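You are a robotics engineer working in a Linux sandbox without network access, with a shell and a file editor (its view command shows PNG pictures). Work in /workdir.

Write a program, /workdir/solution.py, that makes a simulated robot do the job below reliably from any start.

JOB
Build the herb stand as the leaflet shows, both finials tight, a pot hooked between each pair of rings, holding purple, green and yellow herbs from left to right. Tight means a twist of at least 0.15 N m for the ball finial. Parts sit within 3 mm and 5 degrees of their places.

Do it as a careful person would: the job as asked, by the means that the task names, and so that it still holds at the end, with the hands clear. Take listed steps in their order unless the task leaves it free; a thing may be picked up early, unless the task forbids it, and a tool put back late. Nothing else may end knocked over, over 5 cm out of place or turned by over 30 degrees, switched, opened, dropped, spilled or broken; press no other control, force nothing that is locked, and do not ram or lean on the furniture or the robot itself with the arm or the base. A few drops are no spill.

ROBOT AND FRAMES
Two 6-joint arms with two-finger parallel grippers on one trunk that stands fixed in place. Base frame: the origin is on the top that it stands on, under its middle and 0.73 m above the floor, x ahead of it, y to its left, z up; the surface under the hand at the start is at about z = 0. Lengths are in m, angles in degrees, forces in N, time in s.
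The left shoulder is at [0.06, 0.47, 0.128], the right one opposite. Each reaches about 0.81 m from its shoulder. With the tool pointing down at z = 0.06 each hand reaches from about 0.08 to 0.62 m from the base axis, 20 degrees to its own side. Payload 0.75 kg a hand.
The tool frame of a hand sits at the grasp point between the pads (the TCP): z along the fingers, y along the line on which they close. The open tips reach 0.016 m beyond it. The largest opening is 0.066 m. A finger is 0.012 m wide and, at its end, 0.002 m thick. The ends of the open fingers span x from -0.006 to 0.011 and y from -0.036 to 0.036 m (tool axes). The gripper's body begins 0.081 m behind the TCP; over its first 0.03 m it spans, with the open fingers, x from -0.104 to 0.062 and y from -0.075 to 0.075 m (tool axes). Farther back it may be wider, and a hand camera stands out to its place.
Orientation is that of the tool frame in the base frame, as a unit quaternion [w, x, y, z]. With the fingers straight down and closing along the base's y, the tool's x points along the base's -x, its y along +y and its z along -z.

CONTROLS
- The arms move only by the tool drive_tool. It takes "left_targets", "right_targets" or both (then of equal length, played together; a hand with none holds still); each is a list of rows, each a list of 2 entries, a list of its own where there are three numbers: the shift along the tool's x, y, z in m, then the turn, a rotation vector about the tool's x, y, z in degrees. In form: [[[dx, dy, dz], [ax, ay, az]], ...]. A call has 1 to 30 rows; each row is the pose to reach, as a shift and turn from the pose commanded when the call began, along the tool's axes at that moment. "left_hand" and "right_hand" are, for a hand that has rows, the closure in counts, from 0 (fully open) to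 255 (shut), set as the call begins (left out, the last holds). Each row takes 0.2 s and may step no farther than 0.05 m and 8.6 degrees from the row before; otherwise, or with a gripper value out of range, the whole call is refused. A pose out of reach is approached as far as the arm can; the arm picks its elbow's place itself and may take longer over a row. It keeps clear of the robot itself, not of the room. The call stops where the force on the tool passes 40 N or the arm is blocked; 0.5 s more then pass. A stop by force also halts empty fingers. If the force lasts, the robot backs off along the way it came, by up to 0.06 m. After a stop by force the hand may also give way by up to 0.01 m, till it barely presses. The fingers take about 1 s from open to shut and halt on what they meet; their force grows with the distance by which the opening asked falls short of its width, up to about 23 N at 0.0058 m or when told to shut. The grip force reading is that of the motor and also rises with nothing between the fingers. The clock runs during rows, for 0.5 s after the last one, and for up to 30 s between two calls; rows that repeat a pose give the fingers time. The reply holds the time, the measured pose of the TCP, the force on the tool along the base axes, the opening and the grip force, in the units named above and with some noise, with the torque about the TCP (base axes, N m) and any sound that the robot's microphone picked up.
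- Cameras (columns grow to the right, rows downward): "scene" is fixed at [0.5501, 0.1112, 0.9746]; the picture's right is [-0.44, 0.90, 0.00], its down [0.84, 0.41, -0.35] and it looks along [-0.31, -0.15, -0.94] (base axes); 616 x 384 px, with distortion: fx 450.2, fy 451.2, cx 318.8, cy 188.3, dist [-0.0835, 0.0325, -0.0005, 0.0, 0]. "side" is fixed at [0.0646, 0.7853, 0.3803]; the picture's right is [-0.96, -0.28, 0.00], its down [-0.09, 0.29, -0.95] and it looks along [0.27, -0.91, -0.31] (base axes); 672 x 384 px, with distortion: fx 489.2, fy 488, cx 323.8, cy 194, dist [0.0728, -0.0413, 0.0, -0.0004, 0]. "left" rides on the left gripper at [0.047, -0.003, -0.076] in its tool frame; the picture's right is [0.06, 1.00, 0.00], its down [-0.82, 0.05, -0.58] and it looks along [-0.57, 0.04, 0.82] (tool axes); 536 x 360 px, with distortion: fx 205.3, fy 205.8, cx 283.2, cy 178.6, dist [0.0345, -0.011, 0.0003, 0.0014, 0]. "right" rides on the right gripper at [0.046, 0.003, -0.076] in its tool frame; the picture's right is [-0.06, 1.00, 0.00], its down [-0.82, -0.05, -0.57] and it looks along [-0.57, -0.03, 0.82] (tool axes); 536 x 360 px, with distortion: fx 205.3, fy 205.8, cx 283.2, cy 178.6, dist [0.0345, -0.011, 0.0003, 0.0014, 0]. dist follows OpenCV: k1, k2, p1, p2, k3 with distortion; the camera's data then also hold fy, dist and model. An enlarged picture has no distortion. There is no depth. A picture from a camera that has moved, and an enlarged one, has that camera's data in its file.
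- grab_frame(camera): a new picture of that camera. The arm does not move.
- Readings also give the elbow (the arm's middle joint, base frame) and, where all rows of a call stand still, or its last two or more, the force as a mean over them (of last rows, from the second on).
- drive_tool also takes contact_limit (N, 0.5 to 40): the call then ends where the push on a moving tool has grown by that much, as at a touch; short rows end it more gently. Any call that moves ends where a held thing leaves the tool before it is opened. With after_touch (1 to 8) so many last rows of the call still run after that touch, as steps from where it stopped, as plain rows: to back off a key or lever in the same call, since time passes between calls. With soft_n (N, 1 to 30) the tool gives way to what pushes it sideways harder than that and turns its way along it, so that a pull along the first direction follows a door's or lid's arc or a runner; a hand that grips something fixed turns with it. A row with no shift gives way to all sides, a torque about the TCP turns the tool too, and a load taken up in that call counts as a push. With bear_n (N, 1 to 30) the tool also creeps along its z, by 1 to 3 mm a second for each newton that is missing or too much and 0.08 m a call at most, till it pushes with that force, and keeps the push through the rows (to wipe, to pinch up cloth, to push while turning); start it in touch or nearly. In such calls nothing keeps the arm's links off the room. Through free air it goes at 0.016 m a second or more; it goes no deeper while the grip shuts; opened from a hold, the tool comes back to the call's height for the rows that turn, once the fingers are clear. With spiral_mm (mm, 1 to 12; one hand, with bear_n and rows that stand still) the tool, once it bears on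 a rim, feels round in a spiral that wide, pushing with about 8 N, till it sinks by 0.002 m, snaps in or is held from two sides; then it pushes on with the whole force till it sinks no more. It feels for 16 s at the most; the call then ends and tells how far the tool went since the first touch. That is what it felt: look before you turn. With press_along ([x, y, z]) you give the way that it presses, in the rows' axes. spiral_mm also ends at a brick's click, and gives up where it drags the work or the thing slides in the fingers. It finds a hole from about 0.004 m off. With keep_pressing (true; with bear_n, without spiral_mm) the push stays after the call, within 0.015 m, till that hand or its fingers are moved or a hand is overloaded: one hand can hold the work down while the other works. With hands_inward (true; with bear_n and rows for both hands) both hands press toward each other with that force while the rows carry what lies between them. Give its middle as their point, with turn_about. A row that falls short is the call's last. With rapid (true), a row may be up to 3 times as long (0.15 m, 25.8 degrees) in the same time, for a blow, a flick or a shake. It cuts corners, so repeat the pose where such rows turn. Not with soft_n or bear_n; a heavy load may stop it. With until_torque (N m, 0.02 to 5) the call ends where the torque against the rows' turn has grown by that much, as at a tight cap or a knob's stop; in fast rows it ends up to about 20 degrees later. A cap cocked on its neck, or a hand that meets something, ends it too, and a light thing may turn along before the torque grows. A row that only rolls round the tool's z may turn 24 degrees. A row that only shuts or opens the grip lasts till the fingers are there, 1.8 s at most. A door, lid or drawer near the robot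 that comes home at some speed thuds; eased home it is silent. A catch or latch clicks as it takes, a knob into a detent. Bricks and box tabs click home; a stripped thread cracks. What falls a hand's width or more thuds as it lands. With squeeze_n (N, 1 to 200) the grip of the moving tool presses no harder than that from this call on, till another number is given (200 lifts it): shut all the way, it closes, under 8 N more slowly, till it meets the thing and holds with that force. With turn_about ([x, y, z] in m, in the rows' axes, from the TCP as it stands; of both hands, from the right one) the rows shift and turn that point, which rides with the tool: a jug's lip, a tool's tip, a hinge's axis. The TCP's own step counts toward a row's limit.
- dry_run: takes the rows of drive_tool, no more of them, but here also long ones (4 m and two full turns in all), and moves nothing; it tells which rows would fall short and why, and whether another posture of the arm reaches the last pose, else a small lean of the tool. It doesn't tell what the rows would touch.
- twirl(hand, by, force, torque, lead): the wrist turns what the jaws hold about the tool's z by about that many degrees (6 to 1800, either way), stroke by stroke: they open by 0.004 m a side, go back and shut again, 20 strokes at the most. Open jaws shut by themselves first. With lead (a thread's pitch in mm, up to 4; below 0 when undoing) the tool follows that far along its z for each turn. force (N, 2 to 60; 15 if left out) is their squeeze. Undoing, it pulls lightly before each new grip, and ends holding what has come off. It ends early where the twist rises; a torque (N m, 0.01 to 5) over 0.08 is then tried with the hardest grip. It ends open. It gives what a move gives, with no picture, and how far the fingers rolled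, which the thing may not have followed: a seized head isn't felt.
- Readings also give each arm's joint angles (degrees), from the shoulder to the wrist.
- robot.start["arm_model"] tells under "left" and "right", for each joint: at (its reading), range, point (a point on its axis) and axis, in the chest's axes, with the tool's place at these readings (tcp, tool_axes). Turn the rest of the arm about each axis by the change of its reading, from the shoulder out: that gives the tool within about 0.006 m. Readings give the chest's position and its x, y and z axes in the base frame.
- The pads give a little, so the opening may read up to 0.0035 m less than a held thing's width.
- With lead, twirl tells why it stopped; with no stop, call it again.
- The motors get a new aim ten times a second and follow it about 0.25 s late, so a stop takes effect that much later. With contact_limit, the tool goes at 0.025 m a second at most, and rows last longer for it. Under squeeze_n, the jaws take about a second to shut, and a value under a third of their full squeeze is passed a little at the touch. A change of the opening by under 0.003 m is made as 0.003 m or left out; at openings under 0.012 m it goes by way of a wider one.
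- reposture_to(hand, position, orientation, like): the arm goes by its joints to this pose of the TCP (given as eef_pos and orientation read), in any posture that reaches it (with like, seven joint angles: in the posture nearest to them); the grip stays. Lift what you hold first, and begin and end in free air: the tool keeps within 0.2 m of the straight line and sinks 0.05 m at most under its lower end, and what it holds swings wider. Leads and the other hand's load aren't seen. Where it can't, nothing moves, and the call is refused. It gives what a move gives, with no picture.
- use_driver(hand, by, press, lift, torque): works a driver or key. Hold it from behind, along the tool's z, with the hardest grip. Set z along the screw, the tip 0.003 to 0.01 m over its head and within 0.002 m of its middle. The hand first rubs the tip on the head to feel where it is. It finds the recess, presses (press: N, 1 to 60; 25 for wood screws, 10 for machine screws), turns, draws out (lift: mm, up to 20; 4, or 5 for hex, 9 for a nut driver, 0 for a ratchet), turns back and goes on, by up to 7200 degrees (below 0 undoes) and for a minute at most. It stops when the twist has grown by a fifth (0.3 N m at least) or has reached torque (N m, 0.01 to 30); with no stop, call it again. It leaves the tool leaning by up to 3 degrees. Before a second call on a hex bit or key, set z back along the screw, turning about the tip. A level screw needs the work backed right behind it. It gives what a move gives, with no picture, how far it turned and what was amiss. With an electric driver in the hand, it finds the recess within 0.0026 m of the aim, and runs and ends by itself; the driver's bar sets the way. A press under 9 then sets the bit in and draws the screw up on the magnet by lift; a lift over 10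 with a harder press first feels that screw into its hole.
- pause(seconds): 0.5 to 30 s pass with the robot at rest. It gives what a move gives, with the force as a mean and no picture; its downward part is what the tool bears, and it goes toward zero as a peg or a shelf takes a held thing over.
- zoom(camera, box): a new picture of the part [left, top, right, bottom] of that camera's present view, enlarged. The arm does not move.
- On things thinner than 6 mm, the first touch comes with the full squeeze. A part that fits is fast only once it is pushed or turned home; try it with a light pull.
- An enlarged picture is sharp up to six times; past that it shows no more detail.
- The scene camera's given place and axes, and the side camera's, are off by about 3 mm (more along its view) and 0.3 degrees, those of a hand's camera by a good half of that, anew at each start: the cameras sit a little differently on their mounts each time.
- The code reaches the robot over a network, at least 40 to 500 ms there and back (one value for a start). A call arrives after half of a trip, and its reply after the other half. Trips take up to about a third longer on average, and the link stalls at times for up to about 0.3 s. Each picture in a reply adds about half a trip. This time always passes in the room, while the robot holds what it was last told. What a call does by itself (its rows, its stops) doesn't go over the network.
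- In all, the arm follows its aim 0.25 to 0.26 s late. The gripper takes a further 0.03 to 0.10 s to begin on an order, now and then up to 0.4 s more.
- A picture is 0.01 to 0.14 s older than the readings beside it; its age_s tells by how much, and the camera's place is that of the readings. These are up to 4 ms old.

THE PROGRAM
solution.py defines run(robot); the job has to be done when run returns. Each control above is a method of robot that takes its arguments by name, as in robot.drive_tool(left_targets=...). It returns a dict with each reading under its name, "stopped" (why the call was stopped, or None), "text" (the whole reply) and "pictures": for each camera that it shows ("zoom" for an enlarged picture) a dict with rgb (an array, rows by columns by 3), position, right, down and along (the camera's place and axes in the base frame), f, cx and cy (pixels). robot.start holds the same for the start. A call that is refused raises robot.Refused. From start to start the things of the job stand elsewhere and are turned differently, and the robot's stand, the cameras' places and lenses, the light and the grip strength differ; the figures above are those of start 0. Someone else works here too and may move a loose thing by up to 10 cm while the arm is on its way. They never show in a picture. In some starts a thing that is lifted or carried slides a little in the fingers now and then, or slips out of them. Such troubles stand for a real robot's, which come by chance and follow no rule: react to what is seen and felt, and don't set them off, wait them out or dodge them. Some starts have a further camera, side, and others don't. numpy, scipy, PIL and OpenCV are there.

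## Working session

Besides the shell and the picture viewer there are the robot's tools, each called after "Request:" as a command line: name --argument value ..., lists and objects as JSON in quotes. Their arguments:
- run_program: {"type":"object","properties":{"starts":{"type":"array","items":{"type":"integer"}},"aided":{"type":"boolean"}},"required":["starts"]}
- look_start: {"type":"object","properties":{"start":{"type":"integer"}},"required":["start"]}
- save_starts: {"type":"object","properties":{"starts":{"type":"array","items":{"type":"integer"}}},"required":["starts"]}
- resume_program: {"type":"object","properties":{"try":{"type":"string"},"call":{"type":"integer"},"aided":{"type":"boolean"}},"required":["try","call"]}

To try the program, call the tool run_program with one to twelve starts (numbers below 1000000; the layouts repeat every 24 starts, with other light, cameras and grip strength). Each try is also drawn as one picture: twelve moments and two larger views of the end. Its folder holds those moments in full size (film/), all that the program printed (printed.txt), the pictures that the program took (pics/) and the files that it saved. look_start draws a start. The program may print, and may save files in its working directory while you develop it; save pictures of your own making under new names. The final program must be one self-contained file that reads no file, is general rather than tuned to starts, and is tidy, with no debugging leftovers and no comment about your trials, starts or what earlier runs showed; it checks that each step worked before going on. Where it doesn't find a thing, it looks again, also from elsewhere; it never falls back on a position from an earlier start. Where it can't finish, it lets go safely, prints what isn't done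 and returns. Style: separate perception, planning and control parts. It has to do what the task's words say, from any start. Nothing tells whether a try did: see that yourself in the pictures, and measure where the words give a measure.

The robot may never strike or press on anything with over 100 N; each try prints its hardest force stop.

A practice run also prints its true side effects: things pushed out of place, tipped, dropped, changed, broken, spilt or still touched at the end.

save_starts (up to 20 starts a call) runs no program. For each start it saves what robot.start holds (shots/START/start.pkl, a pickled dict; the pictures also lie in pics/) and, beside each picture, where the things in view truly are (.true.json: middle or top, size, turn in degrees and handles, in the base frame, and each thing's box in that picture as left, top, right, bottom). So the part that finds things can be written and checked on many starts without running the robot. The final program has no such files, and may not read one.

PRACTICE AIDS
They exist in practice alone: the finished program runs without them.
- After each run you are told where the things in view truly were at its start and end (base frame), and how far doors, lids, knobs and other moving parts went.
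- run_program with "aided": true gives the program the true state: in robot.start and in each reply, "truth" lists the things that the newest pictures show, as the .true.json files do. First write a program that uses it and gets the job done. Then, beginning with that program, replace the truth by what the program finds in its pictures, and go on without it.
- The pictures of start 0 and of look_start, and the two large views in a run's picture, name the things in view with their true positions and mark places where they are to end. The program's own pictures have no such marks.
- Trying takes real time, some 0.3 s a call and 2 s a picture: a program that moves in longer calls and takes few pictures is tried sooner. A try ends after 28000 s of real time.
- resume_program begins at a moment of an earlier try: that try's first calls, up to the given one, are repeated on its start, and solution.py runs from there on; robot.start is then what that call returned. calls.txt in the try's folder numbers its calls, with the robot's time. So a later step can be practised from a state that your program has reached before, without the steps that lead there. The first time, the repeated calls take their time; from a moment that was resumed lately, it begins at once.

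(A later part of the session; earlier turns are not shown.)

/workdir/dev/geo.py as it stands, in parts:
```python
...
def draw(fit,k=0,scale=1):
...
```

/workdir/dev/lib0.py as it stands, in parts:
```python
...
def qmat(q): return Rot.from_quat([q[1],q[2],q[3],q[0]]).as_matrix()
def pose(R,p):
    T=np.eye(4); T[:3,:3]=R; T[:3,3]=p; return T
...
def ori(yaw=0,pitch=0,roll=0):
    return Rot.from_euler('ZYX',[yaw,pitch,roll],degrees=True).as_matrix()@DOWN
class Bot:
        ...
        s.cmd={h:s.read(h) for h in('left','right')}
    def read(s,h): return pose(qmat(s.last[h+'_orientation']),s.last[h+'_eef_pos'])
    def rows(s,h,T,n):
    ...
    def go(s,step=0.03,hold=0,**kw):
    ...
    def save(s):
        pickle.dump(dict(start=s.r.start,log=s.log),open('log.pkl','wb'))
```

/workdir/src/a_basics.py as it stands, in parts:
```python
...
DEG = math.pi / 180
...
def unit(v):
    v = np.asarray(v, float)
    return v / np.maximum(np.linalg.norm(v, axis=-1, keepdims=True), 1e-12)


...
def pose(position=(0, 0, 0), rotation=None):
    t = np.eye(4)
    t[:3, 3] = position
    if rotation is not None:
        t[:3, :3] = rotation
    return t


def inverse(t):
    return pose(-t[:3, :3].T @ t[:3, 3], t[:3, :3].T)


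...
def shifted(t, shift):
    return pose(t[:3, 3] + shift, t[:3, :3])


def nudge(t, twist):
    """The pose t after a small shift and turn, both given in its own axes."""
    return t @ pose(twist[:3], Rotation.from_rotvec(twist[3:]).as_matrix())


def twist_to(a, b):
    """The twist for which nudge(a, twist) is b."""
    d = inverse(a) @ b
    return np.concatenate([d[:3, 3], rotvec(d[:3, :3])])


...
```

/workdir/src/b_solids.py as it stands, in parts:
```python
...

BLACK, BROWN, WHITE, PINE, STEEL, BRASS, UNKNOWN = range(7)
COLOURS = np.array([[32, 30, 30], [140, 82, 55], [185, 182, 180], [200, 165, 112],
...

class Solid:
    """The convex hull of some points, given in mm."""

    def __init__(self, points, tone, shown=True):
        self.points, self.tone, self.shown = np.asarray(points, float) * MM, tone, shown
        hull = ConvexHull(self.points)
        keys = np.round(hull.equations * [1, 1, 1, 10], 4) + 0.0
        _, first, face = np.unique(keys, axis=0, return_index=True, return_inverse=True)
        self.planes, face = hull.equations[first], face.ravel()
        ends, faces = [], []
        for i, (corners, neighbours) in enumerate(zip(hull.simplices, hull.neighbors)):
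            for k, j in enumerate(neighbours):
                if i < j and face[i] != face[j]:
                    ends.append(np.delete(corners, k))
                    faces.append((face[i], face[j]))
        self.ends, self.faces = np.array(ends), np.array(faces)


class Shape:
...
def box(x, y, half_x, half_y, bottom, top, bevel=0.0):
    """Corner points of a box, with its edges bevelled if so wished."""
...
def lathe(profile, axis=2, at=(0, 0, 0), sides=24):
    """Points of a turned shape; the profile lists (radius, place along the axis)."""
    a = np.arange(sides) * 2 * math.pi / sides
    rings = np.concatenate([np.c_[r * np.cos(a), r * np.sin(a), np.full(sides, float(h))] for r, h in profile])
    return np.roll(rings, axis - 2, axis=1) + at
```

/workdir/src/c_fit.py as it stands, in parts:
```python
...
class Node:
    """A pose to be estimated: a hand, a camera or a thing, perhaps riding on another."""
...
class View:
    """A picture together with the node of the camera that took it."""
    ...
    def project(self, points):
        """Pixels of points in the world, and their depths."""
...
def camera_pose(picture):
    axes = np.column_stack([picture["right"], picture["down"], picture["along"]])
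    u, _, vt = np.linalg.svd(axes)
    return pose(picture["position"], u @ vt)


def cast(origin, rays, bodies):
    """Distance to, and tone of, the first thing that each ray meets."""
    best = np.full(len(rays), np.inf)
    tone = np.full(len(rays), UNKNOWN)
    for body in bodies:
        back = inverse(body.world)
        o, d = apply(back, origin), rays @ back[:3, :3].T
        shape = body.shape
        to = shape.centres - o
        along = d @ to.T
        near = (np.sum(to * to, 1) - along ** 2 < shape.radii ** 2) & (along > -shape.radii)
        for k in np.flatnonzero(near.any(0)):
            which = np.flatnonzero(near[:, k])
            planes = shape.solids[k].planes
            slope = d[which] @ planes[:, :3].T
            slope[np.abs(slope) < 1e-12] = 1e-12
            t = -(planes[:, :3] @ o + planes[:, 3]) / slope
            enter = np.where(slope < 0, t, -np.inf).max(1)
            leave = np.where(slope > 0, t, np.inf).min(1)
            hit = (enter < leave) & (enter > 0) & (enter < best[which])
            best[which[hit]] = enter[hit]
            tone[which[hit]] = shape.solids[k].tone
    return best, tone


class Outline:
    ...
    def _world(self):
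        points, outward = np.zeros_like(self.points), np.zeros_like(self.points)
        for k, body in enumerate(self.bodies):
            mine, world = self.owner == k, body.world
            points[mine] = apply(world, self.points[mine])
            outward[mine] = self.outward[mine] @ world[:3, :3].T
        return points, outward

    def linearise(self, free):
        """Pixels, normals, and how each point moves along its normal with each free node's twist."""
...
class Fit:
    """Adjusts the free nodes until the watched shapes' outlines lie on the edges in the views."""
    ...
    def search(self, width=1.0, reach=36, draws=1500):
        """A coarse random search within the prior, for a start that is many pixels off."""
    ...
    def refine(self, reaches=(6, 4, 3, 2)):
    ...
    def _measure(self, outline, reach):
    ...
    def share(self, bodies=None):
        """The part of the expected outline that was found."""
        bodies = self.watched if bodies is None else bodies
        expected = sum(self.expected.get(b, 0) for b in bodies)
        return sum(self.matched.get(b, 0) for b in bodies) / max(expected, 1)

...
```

View /workdir/v/m.png

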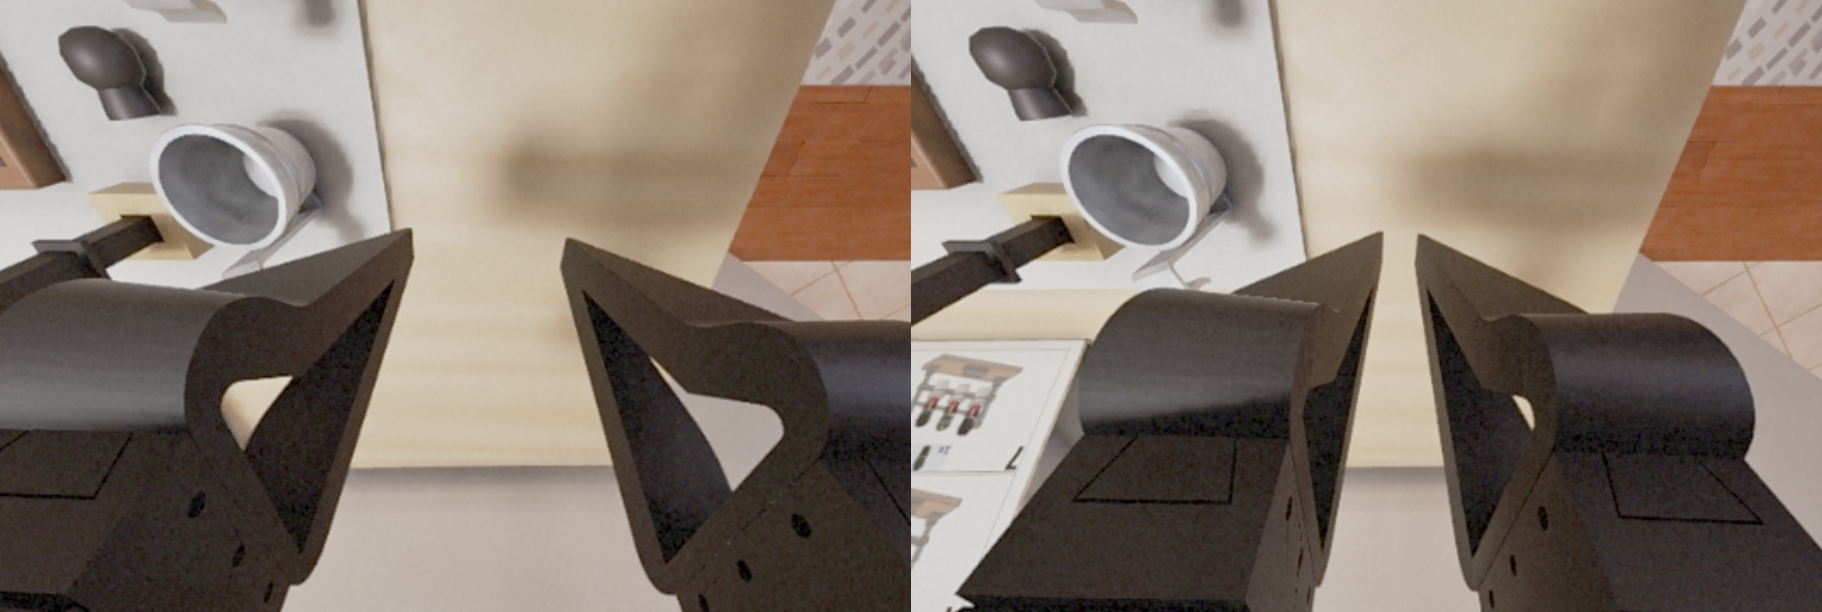

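```bash
cd /workdir; python3 - <<'E'
import re
s=open('src/b_solids.py').read()
a=s.index('BLACK, BROWN'); b=s.index('class Solid')
s=s[:a]+'''BLACK, BROWN, WHITE, PINE, STEEL, BRASS, PALE, UNKNOWN = range(8)
COLOURS = np.array([[32, 30, 30], [140, 82, 55], [185, 182, 180], [200, 165, 112],
                    [135, 133, 135], [175, 125, 45], [150, 140, 135], [0, 0, 0]], float)
LOG_STEP = np.log(COLOURS[None] + 14) - np.log(COLOURS[:, None] + 14)
CONTRAST, CONTRAST_WAY = np.linalg.norm(LOG_STEP, axis=2), unit(LOG_STEP)
CONTRAST[UNKNOWN] = CONTRAST[:, UNKNOWN] = CONTRAST[BROWN:, PALE] = 0
PIXEL_CENTRE = 0.0
EDGE_NOISE = 0.7


'''+s[b:]
open('src/b_solids.py','w').write(s)
s=open('src/c_fit.py').read()
s=s.replace("tone = np.full(len(rays), UNKNOWN)","tone = np.full(len(rays), PALE)")
open('src/c_fit.py','w').write(s)
E
cat > dev/fing.py <<'E'
exec(open('/workdir/dev/geo.py').read())
from PIL import Image
np.set_printoptions(linewidth=200,suppress=True,precision=2)
def tool(rep,h):
    q=rep[h+'_orientation']; return pose(rep[h+'_eef_pos'],Rotation.from_quat([*q[1:],q[0]]).as_matrix())
Ms={h:[] for h in HANDS}; P=[]
for s in list(range(12))+[24,25,26,27]:
    dd=pickle.load(open(f'shots/{s}/start.pkl','rb'))
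    for h in HANDS: Ms[h].append(inverse(tool(dd,h))@camera_pose(dd['pictures'][h])); P.append(((s,h),[(dd['pictures'][h],dd[h+'_finger_gap']*1000)]))
M={h:nudge(Ms[h][0],np.mean([twist_to(Ms[h][0],m) for m in Ms[h]],0)) for h in HANDS}
for h in HANDS: print(h,M[h][:3,3]*1000,Rotation.from_matrix(M[h][:3,:3]).as_rotvec(degrees=True))
d=pickle.load(open('runs/007_start24/log.pkl','rb'))
for h in HANDS:
    E=[e for e in d['log'] if e['kind']=='pic' and e['cam']==h and 12<e['n']<36 and e['rep'][h+'_finger_gap']>.005]
    P.append((('g24',h),[(e['pic'],e['rep'][h+'_finger_gap']*1000) for e in E]))
F=dict(xa=7,xb=-1.5,ya=0,yb=0,t=1.5,xc=-26,yc=10,xk=22,yk=21)
def fraw(F,gap):
    g=type('G',(),F)
    pts=np.array([(g.xa,g.ya,16),(g.xa,g.ya+g.t,16),(g.xb,g.yb,16),(g.xb,g.yb+g.t,16),(g.xc,g.yc,-50),(g.xc+1,g.yc+10,-50),(g.xk,7.5,-40),(g.xk,g.yk,-40)])
    return [(pts+[0,gap/2,0])*[1,s,1] for s in(1,-1)]
def fshape(F,gap):
    occ=[np.r_[lathe([(11.5,4),(11.5,27)],1,(21.5,0,-56),10),box(2,18,28,10,-74,-58)]+[0,gap/2,0]]
    return Shape([Solid(p,BLACK) for p in fraw(F,gap)]+[Solid(occ[0]*[1,s,1],UNKNOWN,False) for s in(1,-1)])
names=list(F); est={}
ax=np.diag([1.3,1.3,3.5,.2,.2,.2])**2*np.diag([1e-6]*3+[DEG**2]*3)
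for it in range(6):
    H=np.zeros((9,9));g=np.zeros(9);sh=[];ims=[]
    for key,pics in P:
        h=key[1]; cam=Node(est.get(key,M[h]),ax); A=np.zeros((15,15));bb=np.zeros(15)
        for pic,gap in pics:
            fn=Node(np.eye(4),shape=fshape(F,gap)); v=View(pic,cam); l0=cam.local.copy()
            fit=Fit([v],[fn],[cam])
            if key not in est: fit.search()
            fit.refine((6,4,3)); 
            if key not in est: est[key]=cam.local.copy()
            cam.local=est[key].copy(); sh.append(fit.share())
            if len(ims)<4 or key[0]=='g24': ims.append(draw(fit))
            o=fit.outlines[0]; px,nrm,J=o.linearise([cam]); _,miss,trust=fit._measure(o,4); w0,_=o._world()
            ed=o.source[:,0].astype(int); t=o.source[:,1][:,None]; ends=np.concatenate([s.ends+8*k for k,s in enumerate(fn.shape.solids)])[ed]
            Jd=np.zeros((len(px),9))
            for j,n in enumerate(names):
                F1=dict(F);F1[n]+=1; dv=np.concatenate(fraw(F1,gap))-np.concatenate(fraw(F,gap))
                dp=(dv[ends[:,0]]*(1-t)+dv[ends[:,1]]*t)*1e-5
                Jd[:,j]=np.sum((v.project(w0+dp)[0]-px)*nrm,1)*100
            J=np.c_[J,Jd]; w=trust*np.clip(1-(miss/4)**2,0,1)**2*2
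            A+=J.T@(J*w[:,None]); bb+=J.T@(w*miss)
        pr=np.linalg.inv(ax); A[:6,:6]+=pr; bb[:6]-=pr@twist_to(M[h],est[key])
        Ai=np.linalg.inv(A[:6,:6]); H+=A[6:,6:]-A[6:,:6]@Ai@A[:6,6:]; g+=bb[6:]-A[6:,:6]@Ai@bb[:6]
        est[key,'lin']=(Ai,bb[:6],A[:6,6:])
    st=np.linalg.solve(H+np.eye(9)*.5,g)
    for key,_ in P:
        Ai,b6,A6=est[key,'lin']; est[key]=nudge(est[key],Ai@(b6-A6@st))
    for n,s in zip(names,st): F[n]=round(float(F[n]+s),2)
    print(F,np.mean(sh),np.min(sh))
tw=np.array([twist_to(M[k[1]],est[k])*[1e3,1e3,1e3,57,57,57] for k,_ in P]); print(tw.mean(0),tw.std(0))
for k in [(24,'left'),('g24','left'),(24,'right'),('g24','right'),(5,'left'),(5,'right'),(2,'left'),(2,'right')]: print(k,(est[k][:3,3]-M[k[1]][:3,3])*1000,twist_to(M[k[1]],est[k])[3:]*57)
Image.fromarray(np.concatenate([np.concatenate(ims[i:i+3],1) for i in (0,4)])).save('v/m.png')
E
python3 dev/fing.py
```

```text
left [ 46.5   -2.89 -75.7 ] [-28.07 -26.43  83.59]
right [ 46.26   2.89 -76.12] [-26.83 -28.55  90.21]
{'xa': 9.79, 'xb': 3.58, 'ya': 1.06, 'yb': -0.59, 't': 0.44, 'xc': -26.17, 'yc': 9.69, 'xk': 22.54, 'yk': 20.88} 0.6105875007693379 0.41007194244604317
{'xa': 10.1, 'xb': 3.96, 'ya': 1.58, 'yb': -0.77, 't': -0.98, 'xc': -24.83, 'yc': 8.49, 'xk': 22.18, 'yk': 22.06} 0.8060040296197654 0.54
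{'xa': 9.9, 'xb': 3.86, 'ya': 0.81, 'yb': -1.27, 't': 0.17, 'xc': -23.12, 'yc': 7.19, 'xk': 21.62, 'yk': 23.36} 0.7824589736131913 0.6044776119402985
{'xa': 9.86, 'xb': 2.6, 'ya': 1.18, 'yb': -0.6, 't': -0.81, 'xc': -21.9, 'yc': 6.28, 'xk': 21.25, 'yk': 24.19} 0.8392803190231934 0.7483443708609272
{'xa': 9.65, 'xb': 2.1, 'ya': 0.97, 'yb': -0.45, 't': -0.06, 'xc': -21.83, 'yc': 6.2, 'xk': 21.21, 'yk': 24.18} 0.8476922056922516 0.6774193548387096
{'xa': 9.59, 'xb': 1.26, 'ya': 0.6, 'yb': -0.8, 't': 0.63, 'xc': -21.74, 'yc': 6.0, 'xk': 21.06, 'yk': 24.24} 0.8757903410779206 0.7658227848101266
[-0.12  0.38 -4.24 -0.09  0.05  0.02] [0.87 1.01 2.19 0.11 0.12 0.11]
(24, 'left') [ 5.26 -2.03 -7.02] [-0.02  0.13 -0.1 ]
('g24', 'left') [ 5.11 -2.15 -7.29] [ 0.14  0.14 -0.16]
(24, 'right') [ 2.61 -0.03 -5.97] [-0.3   0.02  0.07]
('g24', 'right') [ 2.55 -0.08 -5.77] [-0.3   0.07  0.16]
(5, 'left') [ 2.75 -0.02 -3.85] [-0.28  0.12  0.17]
(5, 'right') [-2.08  0.15  0.52] [-0.05  0.07  0.04]
(2, 'left') [ 0.47  0.33 -1.8 ] [-0.14  0.25  0.22]
(2, 'right') [ 1.33  0.02 -4.21] [-0.   -0.37  0.07]Traceback (most recent call last):
  File "/workdir/dev/fing.py", line 57, in <module>
    Image.fromarray(np.concatenate([np.concatenate(ims[i:i+3],1) for i in (0,4)])).save('v/m.png')
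                                    ~~~~~~~~~~~~~~^^^^^^^^^^^^^^
ValueError: all the input array dimensions except for the concatenation axis must match exactly, but along dimension 0, the array at index 0 has size 357 and the array at index 1 has size 360
```

View /workdir/v/m.png

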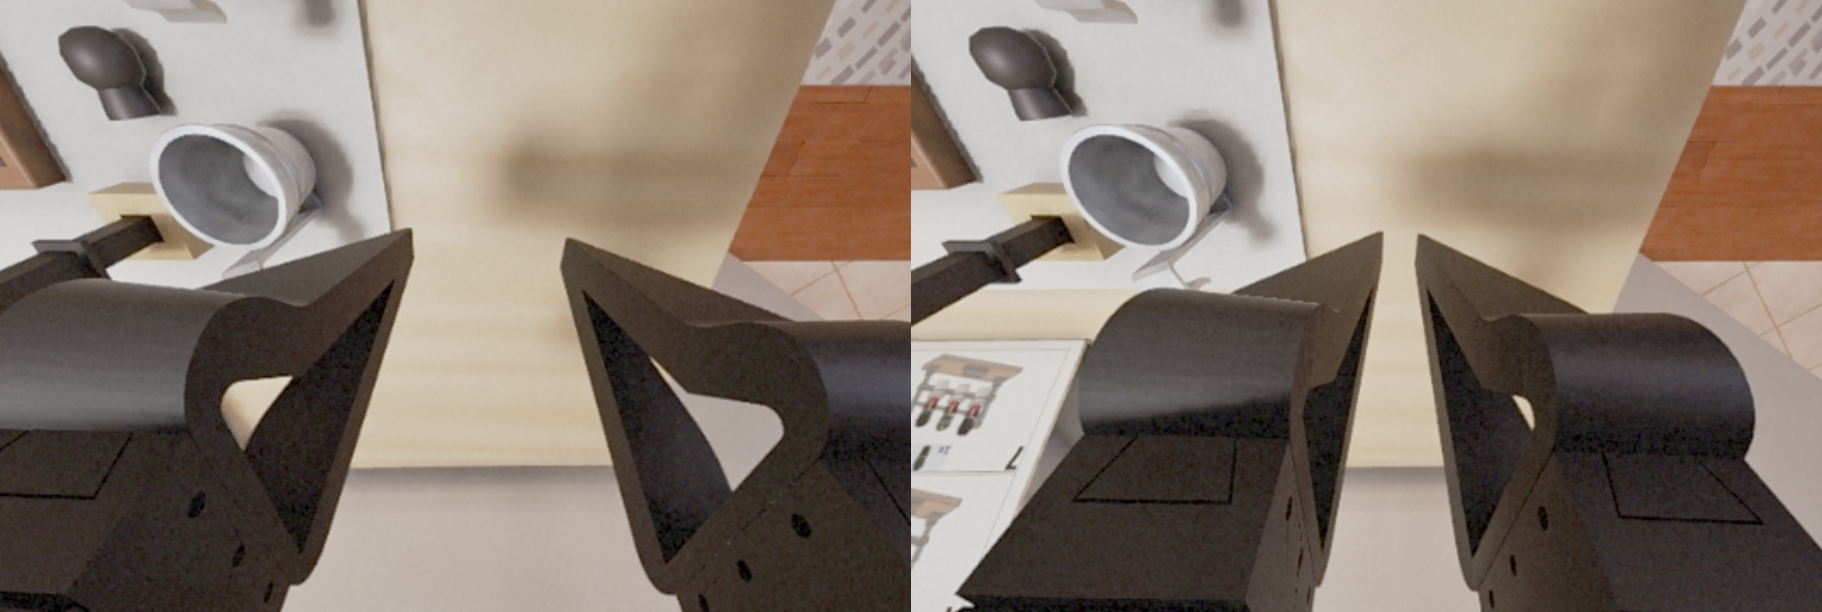

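```bash
cd /workdir; python3 - <<'E'
s=open('dev/fing.py').read()
s=s.replace("F=dict(xa=7,xb=-1.5,ya=0,yb=0,t=1.5,xc=-26,yc=10,xk=22,yk=21)","F=dict(xa=7.3,xb=-1.5,ya=-.3,yb=0,t=1.5,xc=-24,yc=6,xk=19,yk=24)")
s=s.replace("[(g.xa,g.ya,16),(g.xa,g.ya+g.t,16),(g.xb,g.yb,16),(g.xb,g.yb+g.t,16),(g.xc,g.yc,-50),(g.xc+1,g.yc+10,-50),(g.xk,7.5,-40),(g.xk,g.yk,-40)]","[(g.xa,g.ya,19.5),(g.xa,g.ya+g.t,19.5),(g.xb,g.ya,19.5),(g.xb,g.ya+g.t,19.5),(g.xc,g.yc,-46),(g.xc+1,g.yc+10,-46),(g.xk,7.5,-36),(g.xk,g.yk,-36)]")
s=s.replace("for i in (0,4)","for i in (0,3)").replace("if len(ims)<4 or key[0]=='g24': ims.append(draw(fit))","if len(ims)<2 or (key[0]=='g24' and 'dist' in pic): ims.append(draw(fit))").replace("range(6)","range(8)").replace("    print(F,np.mean(sh),np.min(sh))","print(F,np.mean(sh),np.min(sh))")
open('dev/fing.py','w').write(s)
E
python3 dev/fing.py
```

```text
left [ 46.5   -2.89 -75.7 ] [-28.07 -26.43  83.59]
right [ 46.26   2.89 -76.12] [-26.83 -28.55  90.21]
{'xa': 6.75, 'xb': -3.15, 'ya': 0.15, 'yb': 0.0, 't': 1.67, 'xc': -25.54, 'yc': 6.12, 'xk': 18.08, 'yk': 25.08} 0.8882762537247204 0.7928994082840237
[-0.12 -0.26  2.42 -0.07  0.06  0.02] [0.9  1.   2.2  0.11 0.11 0.1 ]
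(24, 'left') [ 1.91 -1.96 -1.16] [ 0.03  0.08 -0.11]
('g24', 'left') [ 1.75 -2.12 -1.39] [ 0.19  0.12 -0.16]
(24, 'right') [-0.56 -0.27 -0.34] [-0.35  0.19  0.11]
('g24', 'right') [-0.72 -0.11 -0.16] [-0.26  0.08  0.13]
(5, 'left') [-0.57  0.07  1.92] [-0.24  0.04  0.13]
(5, 'right') [-5.43  0.03  6.26] [-0.    0.15  0.03]
(2, 'left') [-2.78  0.44  4.1 ] [-0.18  0.15  0.18]
(2, 'right') [-2.03 -0.05  2.11] [-0.06 -0.22  0.2 ]
```

View /workdir/v/m.png

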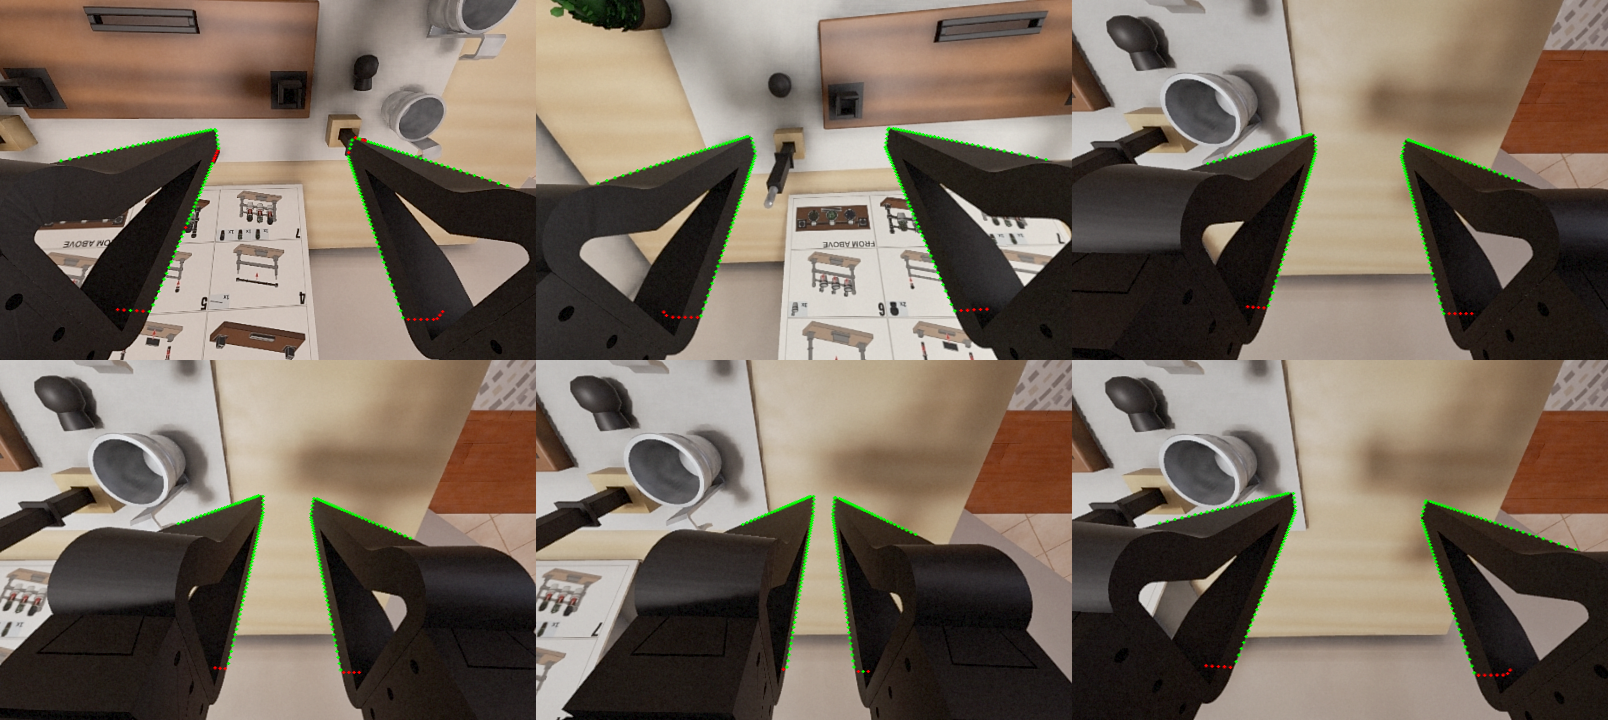

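```bash
cd /workdir
cat > src/e_kin.py <<'E'
# ======================================================================================
# Planning: the arms' kinematics
# ======================================================================================

def about_z(a):
    c, s, o = np.cos(a), np.sin(a), np.zeros_like(a)
    return np.stack([c, -s, o, s, c, o, o, o, o + 1], -1).reshape(np.shape(a) + (3, 3))


def about_y(a):
    c, s, o = np.cos(a), np.sin(a), np.zeros_like(a)
    return np.stack([c, o, s, o, o + 1, o, -s, o, c], -1).reshape(np.shape(a) + (3, 3))


class Kinematics:
    """One arm: waist, shoulder, elbow and a spherical wrist. Joint angles are in degrees."""

    USED = [0, 1, 3, 4, 5, 6]

    def __init__(self, model, chest):
        points = np.array(model["point"], float)
        upper = points[3] - points[1]
        self.shoulder = points[1] + np.array(chest, float)
        self.sense = float(np.sign(model["axis"][0][2]))
        self.upper = float(np.linalg.norm(upper))
        self.fore = float(np.linalg.norm(points[5] - points[3]))
        self.hand = float(np.linalg.norm(np.array(model["tcp"]) - points[5]))
        outward = about_z(self.sense * model["at"][0] * DEG) @ X
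        self.crook = math.atan2(upper @ outward, upper[2]) - model["at"][1] * DEG
        self.limits = np.array(model["range"], float)[self.USED]
        self.limits[2, 0] = self.crook / DEG + 10

    def links(self, q):
        """Elbow, wrist and tool pose for joint angles (one set or many)."""
        q = np.asarray(q, float) * DEG
        waist = about_z(self.sense * q[..., 0])
        elbow = self.shoulder + self.upper * (waist @ about_y(q[..., 1] + self.crook))[..., 2]
        forearm = waist @ about_y(q[..., 1] + q[..., 2])
        wrist = elbow + self.fore * forearm[..., 2]
        axes = forearm @ about_z(self.sense * q[..., 3]) @ about_y(q[..., 4]) @ about_z(self.sense * q[..., 5])
        tool = np.zeros(q.shape[:-1] + (4, 4))
        tool[..., :3, :3], tool[..., :3, 3], tool[..., 3, 3] = axes, wrist + self.hand * axes[..., 2], 1
        return elbow, wrist, tool

    def forward(self, q):
        return self.links(q)[2]

    def solve(self, tool):
        """Joint angles for tool poses, elbow up and wrist not flipped; see slack for whether they hold."""
        axes = tool[..., :3, :3]
        to = tool[..., :3, 3] - self.hand * axes[..., 2] - self.shoulder
        azimuth = np.arctan2(to[..., 1], to[..., 0])
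        span = np.linalg.norm(to, axis=-1)
        bend = np.arccos(np.clip((span ** 2 - self.upper ** 2 - self.fore ** 2) / (2 * self.upper * self.fore), -1, 1))
        lean = np.arccos(to[..., 2] / span) - np.arctan2(self.fore * np.sin(bend), self.upper + self.fore * np.cos(bend))
        w = np.swapaxes(about_z(azimuth) @ about_y(lean + bend), -1, -2) @ axes
        roll, pitch = np.arctan2(w[..., 1, 2], w[..., 0, 2]), np.arccos(np.clip(w[..., 2, 2], -1, 1))
        spin = np.arctan2(w[..., 2, 1], -w[..., 2, 0])
        return np.stack([self.sense * azimuth, lean - self.crook, bend + self.crook,
                         self.sense * roll, pitch, self.sense * spin], -1) / DEG

    def slack(self, q):
        """Degrees left to the nearest joint limit or to the straight wrist; below zero if past it."""
        room = np.minimum(q - self.limits[:, 0], self.limits[:, 1] - q).min(-1)
        return np.minimum(room, np.minimum(q[..., 4] - 15, 110 - np.abs(q[..., 3])))

E
cat src/a_basics.py src/e_kin.py > solution.py; python3 - <<'E' >> solution.py
s=open('/workdir/dev/lib0.py').read()
print(s.replace('def pose(R,p):','def pose0(R,p):').replace('pose(qmat','pose0(qmat'))
E
cat >> solution.py <<'E'
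def run(robot):
    b=Bot(robot)
    np.set_printoptions(precision=2,suppress=True,linewidth=200)
    h='left'
    K=Kinematics(robot.start['arm_model'][h],robot.start['chest position'])
    print(K.solve(b.read(h)),robot.start['left_joint angles'],K.upper,K.fore,K.hand,K.crook/DEG)
    KR=Kinematics(robot.start['arm_model']['right'],robot.start['chest position']); print(KR.solve(b.read('right')),robot.start['right_joint angles'])
    T=pose0(ori(-90,-20),[.33,.05,.22])
    b.go(left=T,right=pose0(ori(),[.36,-.4,.25]))
    q0=K.solve(T)
    def show(tag): print(tag,K.solve(b.read(h))-q0,np.array(b.last['left_ft_force']),np.array(b.last['left_torque']),(b.read(h)[:3,3]-T[:3,3])*1e3)
    show('arrive')
    for i in range(3):
        b.last=robot.pause(seconds=1); show('pause')
    for d in [.1,.2,.3,.4,.6,.8,1,1.2,1.1,1,.8,.6,.4,.2,0,-.2,-.4,-.6,-.4,-.2,0,.2,.4]:
        b.go(left=K.forward(q0+d)); show(f'{d:5.1f}')
    for k in range(8):
        s=1 if k<4 else -1
        off=[0,0,.1,.2][k%4]
        b.go(left=K.forward(q0+s*1.5)); b.go(left=K.forward(q0+off),step=.01); show(f'from {s} to {off}')
    for k in range(3):
        b.go(left=shifted(T,[0,0,.015])); 
        for dz in (.003,0,-.003,-.01):
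            b.go(left=shifted(T,[0,0,dz]),step=.004); show(f'z {dz}')
    for k in range(3):
        b.go(left=K.forward(q0+[1,-1,1.5][k]))
        rows=[b.rows(h,K.forward(q0+a),1)[0] for a in (.9,-.8,.7,-.6,.5,-.4,.3,-.2,.1,0)]
        b.last=robot.drive_tool(left_targets=rows); b.cmd[h]=T.copy(); show('dither')
E
```

```text
(no output)
```

Request:
run_program --starts '[5]'

```text
start 5: the program ran to its end; ended at 72 s after 64 calls; force stops 0; side effects: none; picture: runs/008_start5/film.png
truly, at the start (base frame, m): name plate middle [0.425, 0.017, 0.026], turned -90.0 degrees; square post middle [0.39, -0.208, 0.086], turned -90.0 degrees; square rail middle [0.214, 0.017, 0.026], turned -90.0 degrees; hanging pot middle [0.376, 0.337, 0.049], turned -90.0 degrees; round rail middle [0.156, 0.017, 0.024], turned -90.0 degrees; purple lavender bunch middle [0.305, -0.322, 0.06], turned -173.0 degrees; yellow camomile bunch middle [0.421, -0.314, 0.06], turned -49.0 degrees; hanging pot middle [0.261, 0.337, 0.049], turned -90.0 degrees; green basil bunch middle [0.168, -0.338, 0.06], turned -108.0 degrees; square post middle [0.39, 0.242, 0.086], turned -90.0 degrees; hanging pot middle [0.216, 0.242, 0.049], turned -90.0 degrees; ball finial middle [0.31, 0.242, 0.027], turned -90.0 degrees; ball finial middle [0.31, -0.208, 0.027], turned -90.0 degrees; herb stand foot middle [0.31, 0.017, 0.032], turned -90.0 degrees; white work board middle [0.29, 0.017, 0.017], turned -90.0 degrees; leaflet middle [0.571, 0.031, 0.133], turned -88.0 degrees
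truly, at the end (base frame, m): name plate middle [0.425, 0.017, 0.026], turned -90.0 degrees; square post middle [0.39, -0.208, 0.086], turned -90.0 degrees; square rail middle [0.214, 0.017, 0.026], turned -90.0 degrees; hanging pot middle [0.376, 0.337, 0.049], turned -90.0 degrees; round rail middle [0.156, 0.017, 0.024], turned -90.0 degrees; purple lavender bunch middle [0.305, -0.322, 0.06], turned -173.0 degrees; yellow camomile bunch middle [0.421, -0.314, 0.06], turned -49.0 degrees; hanging pot middle [0.261, 0.337, 0.049], turned -90.0 degrees; green basil bunch middle [0.168, -0.338, 0.06], turned -108.0 degrees; square post middle [0.39, 0.242, 0.086], turned -90.0 degrees; hanging pot middle [0.216, 0.242, 0.049], turned -90.0 degrees; ball finial middle [0.31, 0.242, 0.027], turned -90.0 degrees; ball finial middle [0.31, -0.208, 0.027], turned -90.0 degrees; herb stand foot middle [0.31, 0.017, 0.032], turned -90.0 degrees; white work board middle [0.29, 0.017, 0.017], turned -90.0 degrees; leaflet middle [0.571, 0.031, 0.133], turned -88.0 degrees
 0.2 [-0.    0.56 -0.3   0.17  0.14  0.21] [ 3.4 -3.3  1.3] [ 0.02 -0.09 -0.02] [ 0.4 -1.4 -3. ]
  0.4 [0.15 0.45 0.13 0.34 0.47 0.26] [-0.7  1.9 -0.5] [-0.08 -0.1   0.04] [-2.8 -0.4 -4.9]
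from 1 to 0 [ 0.27  1.26  0.26 -0.13  0.41  0.17] [-0.1 -0.8 -3. ] [ 0.09  0.09 -0.02] [ -1.9  -0.8 -13. ]
from 1 to 0 [ 0.21  1.26  0.27 -0.01  0.5   0.27] [ 1.  -0.2 -2.9] [0.07 0.12 0.  ] [ -2.   -0.5 -13. ]
from 1 to 0.1 [0.32 1.46 0.38 0.   0.49 0.51] [ 0.6 -0.3 -2.3] [ 0.1   0.13 -0.04] [ -2.9  -1.  -15.4]
from 1 to 0.2 [0.43 1.48 0.28 0.02 0.81 0.41] [ 0.5 -1.3 -1.9] [ 0.09  0.13 -0.03] [ -4.2  -1.  -15.2]
from -1 to 0 [-0.15 -0.17 -0.27 -0.15 -0.11 -0.02] [ 1.8 -1.2  1.9] [0.05 0.   0.  ] [2.1 0.3 3.2]
from -1 to 0 [-0.13 -0.2  -0.33 -0.04 -0.19 -0.01] [0.7 0.4 2.2] [-0.09 -0.1   0.02] [ 1.9 -0.3  3.9]
from -1 to 0.1 [-0.11 -0.21 -0.41  0.1   0.04 -0.21] [ 0.3 -1.   1.8] [-0.14 -0.15  0.03] [ 1.  -0.3  4.4]
from -1 to 0.2 [-0.01 -0.01 -0.35  0.09  0.18  0.2 ] [ 0.9 -0.4  2.2] [-0.01 -0.07  0.  ] [ 0.1 -0.5  2.2]
z 0.003 [ 0.08  0.08 -1.45 -0.18  1.11  0.12] [ 0.8 -1.   1.9] [0.13 0.09 0.  ] [ 0.2 -0.8  7.1]
z 0 [ 0.03  0.11 -0.78 -0.12  0.53  0.01] [ 1.7 -1.9  1.9] [ 0.12  0.1  -0.02] [ 0.5 -0.6  3.3]
z -0.003 [ 0.04  0.09 -0.34 -0.1   0.14 -0.15] [ 1.5 -1.9  2.4] [ 0.13  0.11 -0.05] [ 0.4 -0.6  1.1]
z -0.01 [ 0.04  0.13  1.23 -0.11 -1.33 -0.41] [ 1.5 -2.7  2.8] [ 0.15  0.1  -0.05] [ 0.7 -0.4 -7.6]
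z 0.003 [-0.    0.17 -1.56 -0.04  1.14  0.03] [ 0.8 -1.8  2.2] [ 0.08  0.06 -0.01] [ 0.7 -1.   7.1]
z 0 [ 0.03  0.07 -0.47 -0.11  0.27 -0.05] [ 1.3 -1.   2.5] [ 0.12  0.1  -0.03] [ 0.4 -0.5  2. ]
z -0.003 [ 0.08  0.14 -0.19 -0.21 -0.05 -0.15] [ 1.2 -2.6  3. ] [ 0.14  0.08 -0.01] [ 0.6 -0.7 -0.1]
z -0.01 [ 0.06  0.11  1.33 -0.12 -1.4  -0.4 ] [ 2.6 -2.5  2.8] [0.1  0.06 0.01] [ 0.5 -0.4 -7.9]
z 0.003 [ 0.05  0.19 -1.52 -0.15  1.19  0.09] [ 1.4 -2.3  2.4] [ 0.13  0.09 -0.02] [ 0.5 -0.8  6.5]
z 0 [ 0.03  0.21 -0.73 -0.1   0.51 -0.1 ] [ 2.  -2.4  3.2] [ 0.14  0.08 -0.01] [ 0.5 -0.7  2.1]
z -0.003 [ 0.01  0.13 -0.04 -0.06 -0.09 -0.17] [ 3.  -2.5  3.1] [ 0.11  0.06 -0.01] [ 0.5 -0.4 -0.8]
z -0.01 [ 0.06  0.12  1.22 -0.13 -1.42 -0.39] [ 0.6 -2.5  2.7] [0.13 0.06 0.  ] [ 0.8 -0.7 -7.3]
dither [ 0.05  0.75 -0.05 -0.11  0.1  -0.  ] [ 2.7 -3.7  0.5] [ 0.1   0.05 -0.01] [ 0.5 -0.8 -6.4]
dither [ 0.01  0.31 -0.34  0.05  0.23 -0.05] [-1.1  1.6 -1.5] [-0.09 -0.11  0.06] [ 0.2 -0.8 -0.8]
dither [ 0.07  0.91 -0.02 -0.22  0.15  0.1 ] [ 0.4  0.  -1.7] [-0.02  0.01 -0.03] [ 0.6 -0.7 -8.1]
```

```bash
cd /workdir; cat runs/008_start5/printed.txt | head -42
```

```text
[50.8   9.82 78.28  0.01 92.8  50.57] [50.8, 9.9, 0.0, 78.2, 0.0, 92.9, 50.5] 0.3059256118732134 0.29995924723201983 0.1997290414536654 11.21747916065252
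[ 51.39  14.5   63.36  -0.   102.88  51.04] [51.4, 14.6, 0.0, 63.3, 0.1, 103.0, 51.0]
arrive [ 0.22 -0.29  0.33 -0.26  0.25  0.44] [-5.5  5.6 -3.3] [-0.01 -0.02 -0.01] [-2.4  1.3  0.1]
pause [ 0.25 -0.22  0.24 -0.24  0.16  0.21] [-3.8  5.  -2.9] [ 0.03 -0.07  0.  ] [-2.2  0.6  0.1]
pause [ 0.19 -0.17  0.14 -0.11  0.21  0.15] [-3.2  4.3 -2.9] [ 0.03 -0.03  0.03] [-2.   0.4  0.3]
pause [ 0.19 -0.13  0.06 -0.12  0.26  0.16] [-3.3  4.3 -2.6] [-0.01 -0.03 -0.01] [-1.9  0.3  0.5]
  0.1 [ 0.19 -0.17  0.16 -0.14 -0.03  0.12] [ 0.2 -0.1  2.5] [0.05 0.   0.05] [-1.4 -0.1  0.4]
  0.2 [ 0.22 -0.06  0.06  0.01  0.27  0.16] [-1.8  2.7  0.3] [ 0.02 -0.02  0.01] [-2.4 -0.1 -0.1]
  0.3 [ 0.18 -0.08  0.13  0.25  0.21  0.09] [-0.4  1.5  0.4] [-0.02 -0.09  0.01] [-2.8 -0.4 -0.1]
  0.4 [0.23 0.36 0.04 0.21 0.75 0.41] [-2.6  4.2 -2.2] [-0.13 -0.11  0.02] [-3.6  0.1 -3.9]
  0.6 [0.39 0.39 0.08 0.3  0.77 0.47] [ 1.6 -1.2  2.4] [ 0.15  0.05 -0.01] [-5.1 -0.7 -4.3]
  0.8 [0.67 0.38 0.5  0.53 0.73 0.68] [ 1.7 -0.4  3.4] [ 0.16  0.04 -0.05] [-8.5 -1.5 -6.6]
  1.0 [0.71 0.63 0.55 0.81 1.03 1.02] [0.1 1.4 0.9] [-0.07 -0.12  0.01] [-10.1  -1.6  -9.1]
  1.2 [1.21 1.06 0.53 0.77 1.61 1.13] [0.2 1.2 0.7] [-0.04 -0.04  0.  ] [-14.5  -2.8 -13.1]
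  1.1 [1.22 1.08 0.51 0.88 1.69 1.22] [-2.3  2.6 -1. ] [-0.08 -0.15  0.01] [-15.   -2.9 -13.2]
  1.0 [1.1  1.02 0.64 1.03 1.53 0.98] [-1.6  0.5  1.3] [ 0.08  0.   -0.02] [-14.5  -2.7 -13.2]
  0.8 [1.05 1.12 0.52 0.62 1.15 1.02] [-0.1  0.1 -0.3] [ 0.07  0.03 -0.01] [-11.9  -3.1 -13.4]
  0.6 [0.73 1.12 0.48 0.58 1.18 0.54] [ 0.2  0.2 -1.4] [ 0.16  0.06 -0.07] [ -9.4  -1.6 -13.2]
  0.4 [0.41 1.06 0.55 0.68 0.63 0.39] [ 0.8 -1.4  0.9] [ 0.07  0.12 -0.03] [ -6.3  -1.5 -12.6]
  0.2 [0.46 1.06 0.36 0.06 0.56 0.36] [-1.2  1.7 -3.7] [-0.11 -0.02  0.02] [ -4.5  -1.2 -11.8]
  0.0 [0.24 1.07 0.19 0.07 0.41 0.22] [-0.3 -1.2 -1.7] [ 0.13  0.14 -0.05] [ -2.2  -1.  -10.7]
 -0.2 [-0.16  1.07 -0.26  0.1   0.36 -0.22] [-0.4  0.4 -2.5] [-0.04  0.    0.03] [ 1.6 -0.5 -8. ]
 -0.4 [-0.21  0.92 -0.32 -0.68 -0.02 -0.12] [ 1.8 -2.7 -1.1] [ 0.09  0.14 -0.03] [ 4.9  0.4 -6.5]
 -0.6 [-0.25  0.5  -0.24 -0.83 -0.44 -0.48] [ 2.6 -3.  -1.3] [ 0.1   0.11 -0.01] [ 5.9  0.5 -3. ]
 -0.4 [-0.31  0.5  -0.3  -0.49 -0.42 -0.4 ] [ 0.2 -1.1 -2.4] [-0.05 -0.11  0.01] [ 5.5  0.  -2.4]
 -0.2 [-0.27  0.53 -0.39 -0.49 -0.26 -0.34] [ 2.7 -3.7  1.2] [-0.04 -0.05 -0.01] [ 5.1  0.  -2.3]
  0.0 [ 0.05  0.47 -0.3  -0.58 -0.15  0.16] [ 3.2 -3.8  2.4] [ 0.05 -0.02 -0.06] [ 2.5 -0.8 -2.5]
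  0.2 [-0.    0.56 -0.3   0.17  0.14  0.21] [ 3.4 -3.3  1.3] [ 0.02 -0.09 -0.02] [ 0.4 -1.4 -3. ]
  0.4 [0.15 0.45 0.13 0.34 0.47 0.26] [-0.7  1.9 -0.5] [-0.08 -0.1   0.04] [-2.8 -0.4 -4.9]
from 1 to 0 [ 0.27  1.26  0.26 -0.13  0.41  0.17] [-0.1 -0.8 -3. ] [ 0.09  0.09 -0.02] [ -1.9  -0.8 -13. ]
from 1 to 0 [ 0.21  1.26  0.27 -0.01  0.5   0.27] [ 1.  -0.2 -2.9] [0.07 0.12 0.  ] [ -2.   -0.5 -13. ]
from 1 to 0.1 [0.32 1.46 0.38 0.   0.49 0.51] [ 0.6 -0.3 -2.3] [ 0.1   0.13 -0.04] [ -2.9  -1.  -15.4]
from 1 to 0.2 [0.43 1.48 0.28 0.02 0.81 0.41] [ 0.5 -1.3 -1.9] [ 0.09  0.13 -0.03] [ -4.2  -1.  -15.2]
from -1 to 0 [-0.15 -0.17 -0.27 -0.15 -0.11 -0.02] [ 1.8 -1.2  1.9] [0.05 0.   0.  ] [2.1 0.3 3.2]
from -1 to 0 [-0.13 -0.2  -0.33 -0.04 -0.19 -0.01] [0.7 0.4 2.2] [-0.09 -0.1   0.02] [ 1.9 -0.3  3.9]
from -1 to 0.1 [-0.11 -0.21 -0.41  0.1   0.04 -0.21] [ 0.3 -1.   1.8] [-0.14 -0.15  0.03] [ 1.  -0.3  4.4]
from -1 to 0.2 [-0.01 -0.01 -0.35  0.09  0.18  0.2 ] [ 0.9 -0.4  2.2] [-0.01 -0.07  0.  ] [ 0.1 -0.5  2.2]
z 0.003 [ 0.08  0.08 -1.45 -0.18  1.11  0.12] [ 0.8 -1.   1.9] [0.13 0.09 0.  ] [ 0.2 -0.8  7.1]
z 0 [ 0.03  0.11 -0.78 -0.12  0.53  0.01] [ 1.7 -1.9  1.9] [ 0.12  0.1  -0.02] [ 0.5 -0.6  3.3]
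z -0.003 [ 0.04  0.09 -0.34 -0.1   0.14 -0.15] [ 1.5 -1.9  2.4] [ 0.13  0.11 -0.05] [ 0.4 -0.6  1.1]
z -0.01 [ 0.04  0.13  1.23 -0.11 -1.33 -0.41] [ 1.5 -2.7  2.8] [ 0.15  0.1  -0.05] [ 0.7 -0.4 -7.6]
z 0.003 [-0.    0.17 -1.56 -0.04  1.14  0.03] [ 0.8 -1.8  2.2] [ 0.08  0.06 -0.01] [ 0.7 -1.   7.1]
```

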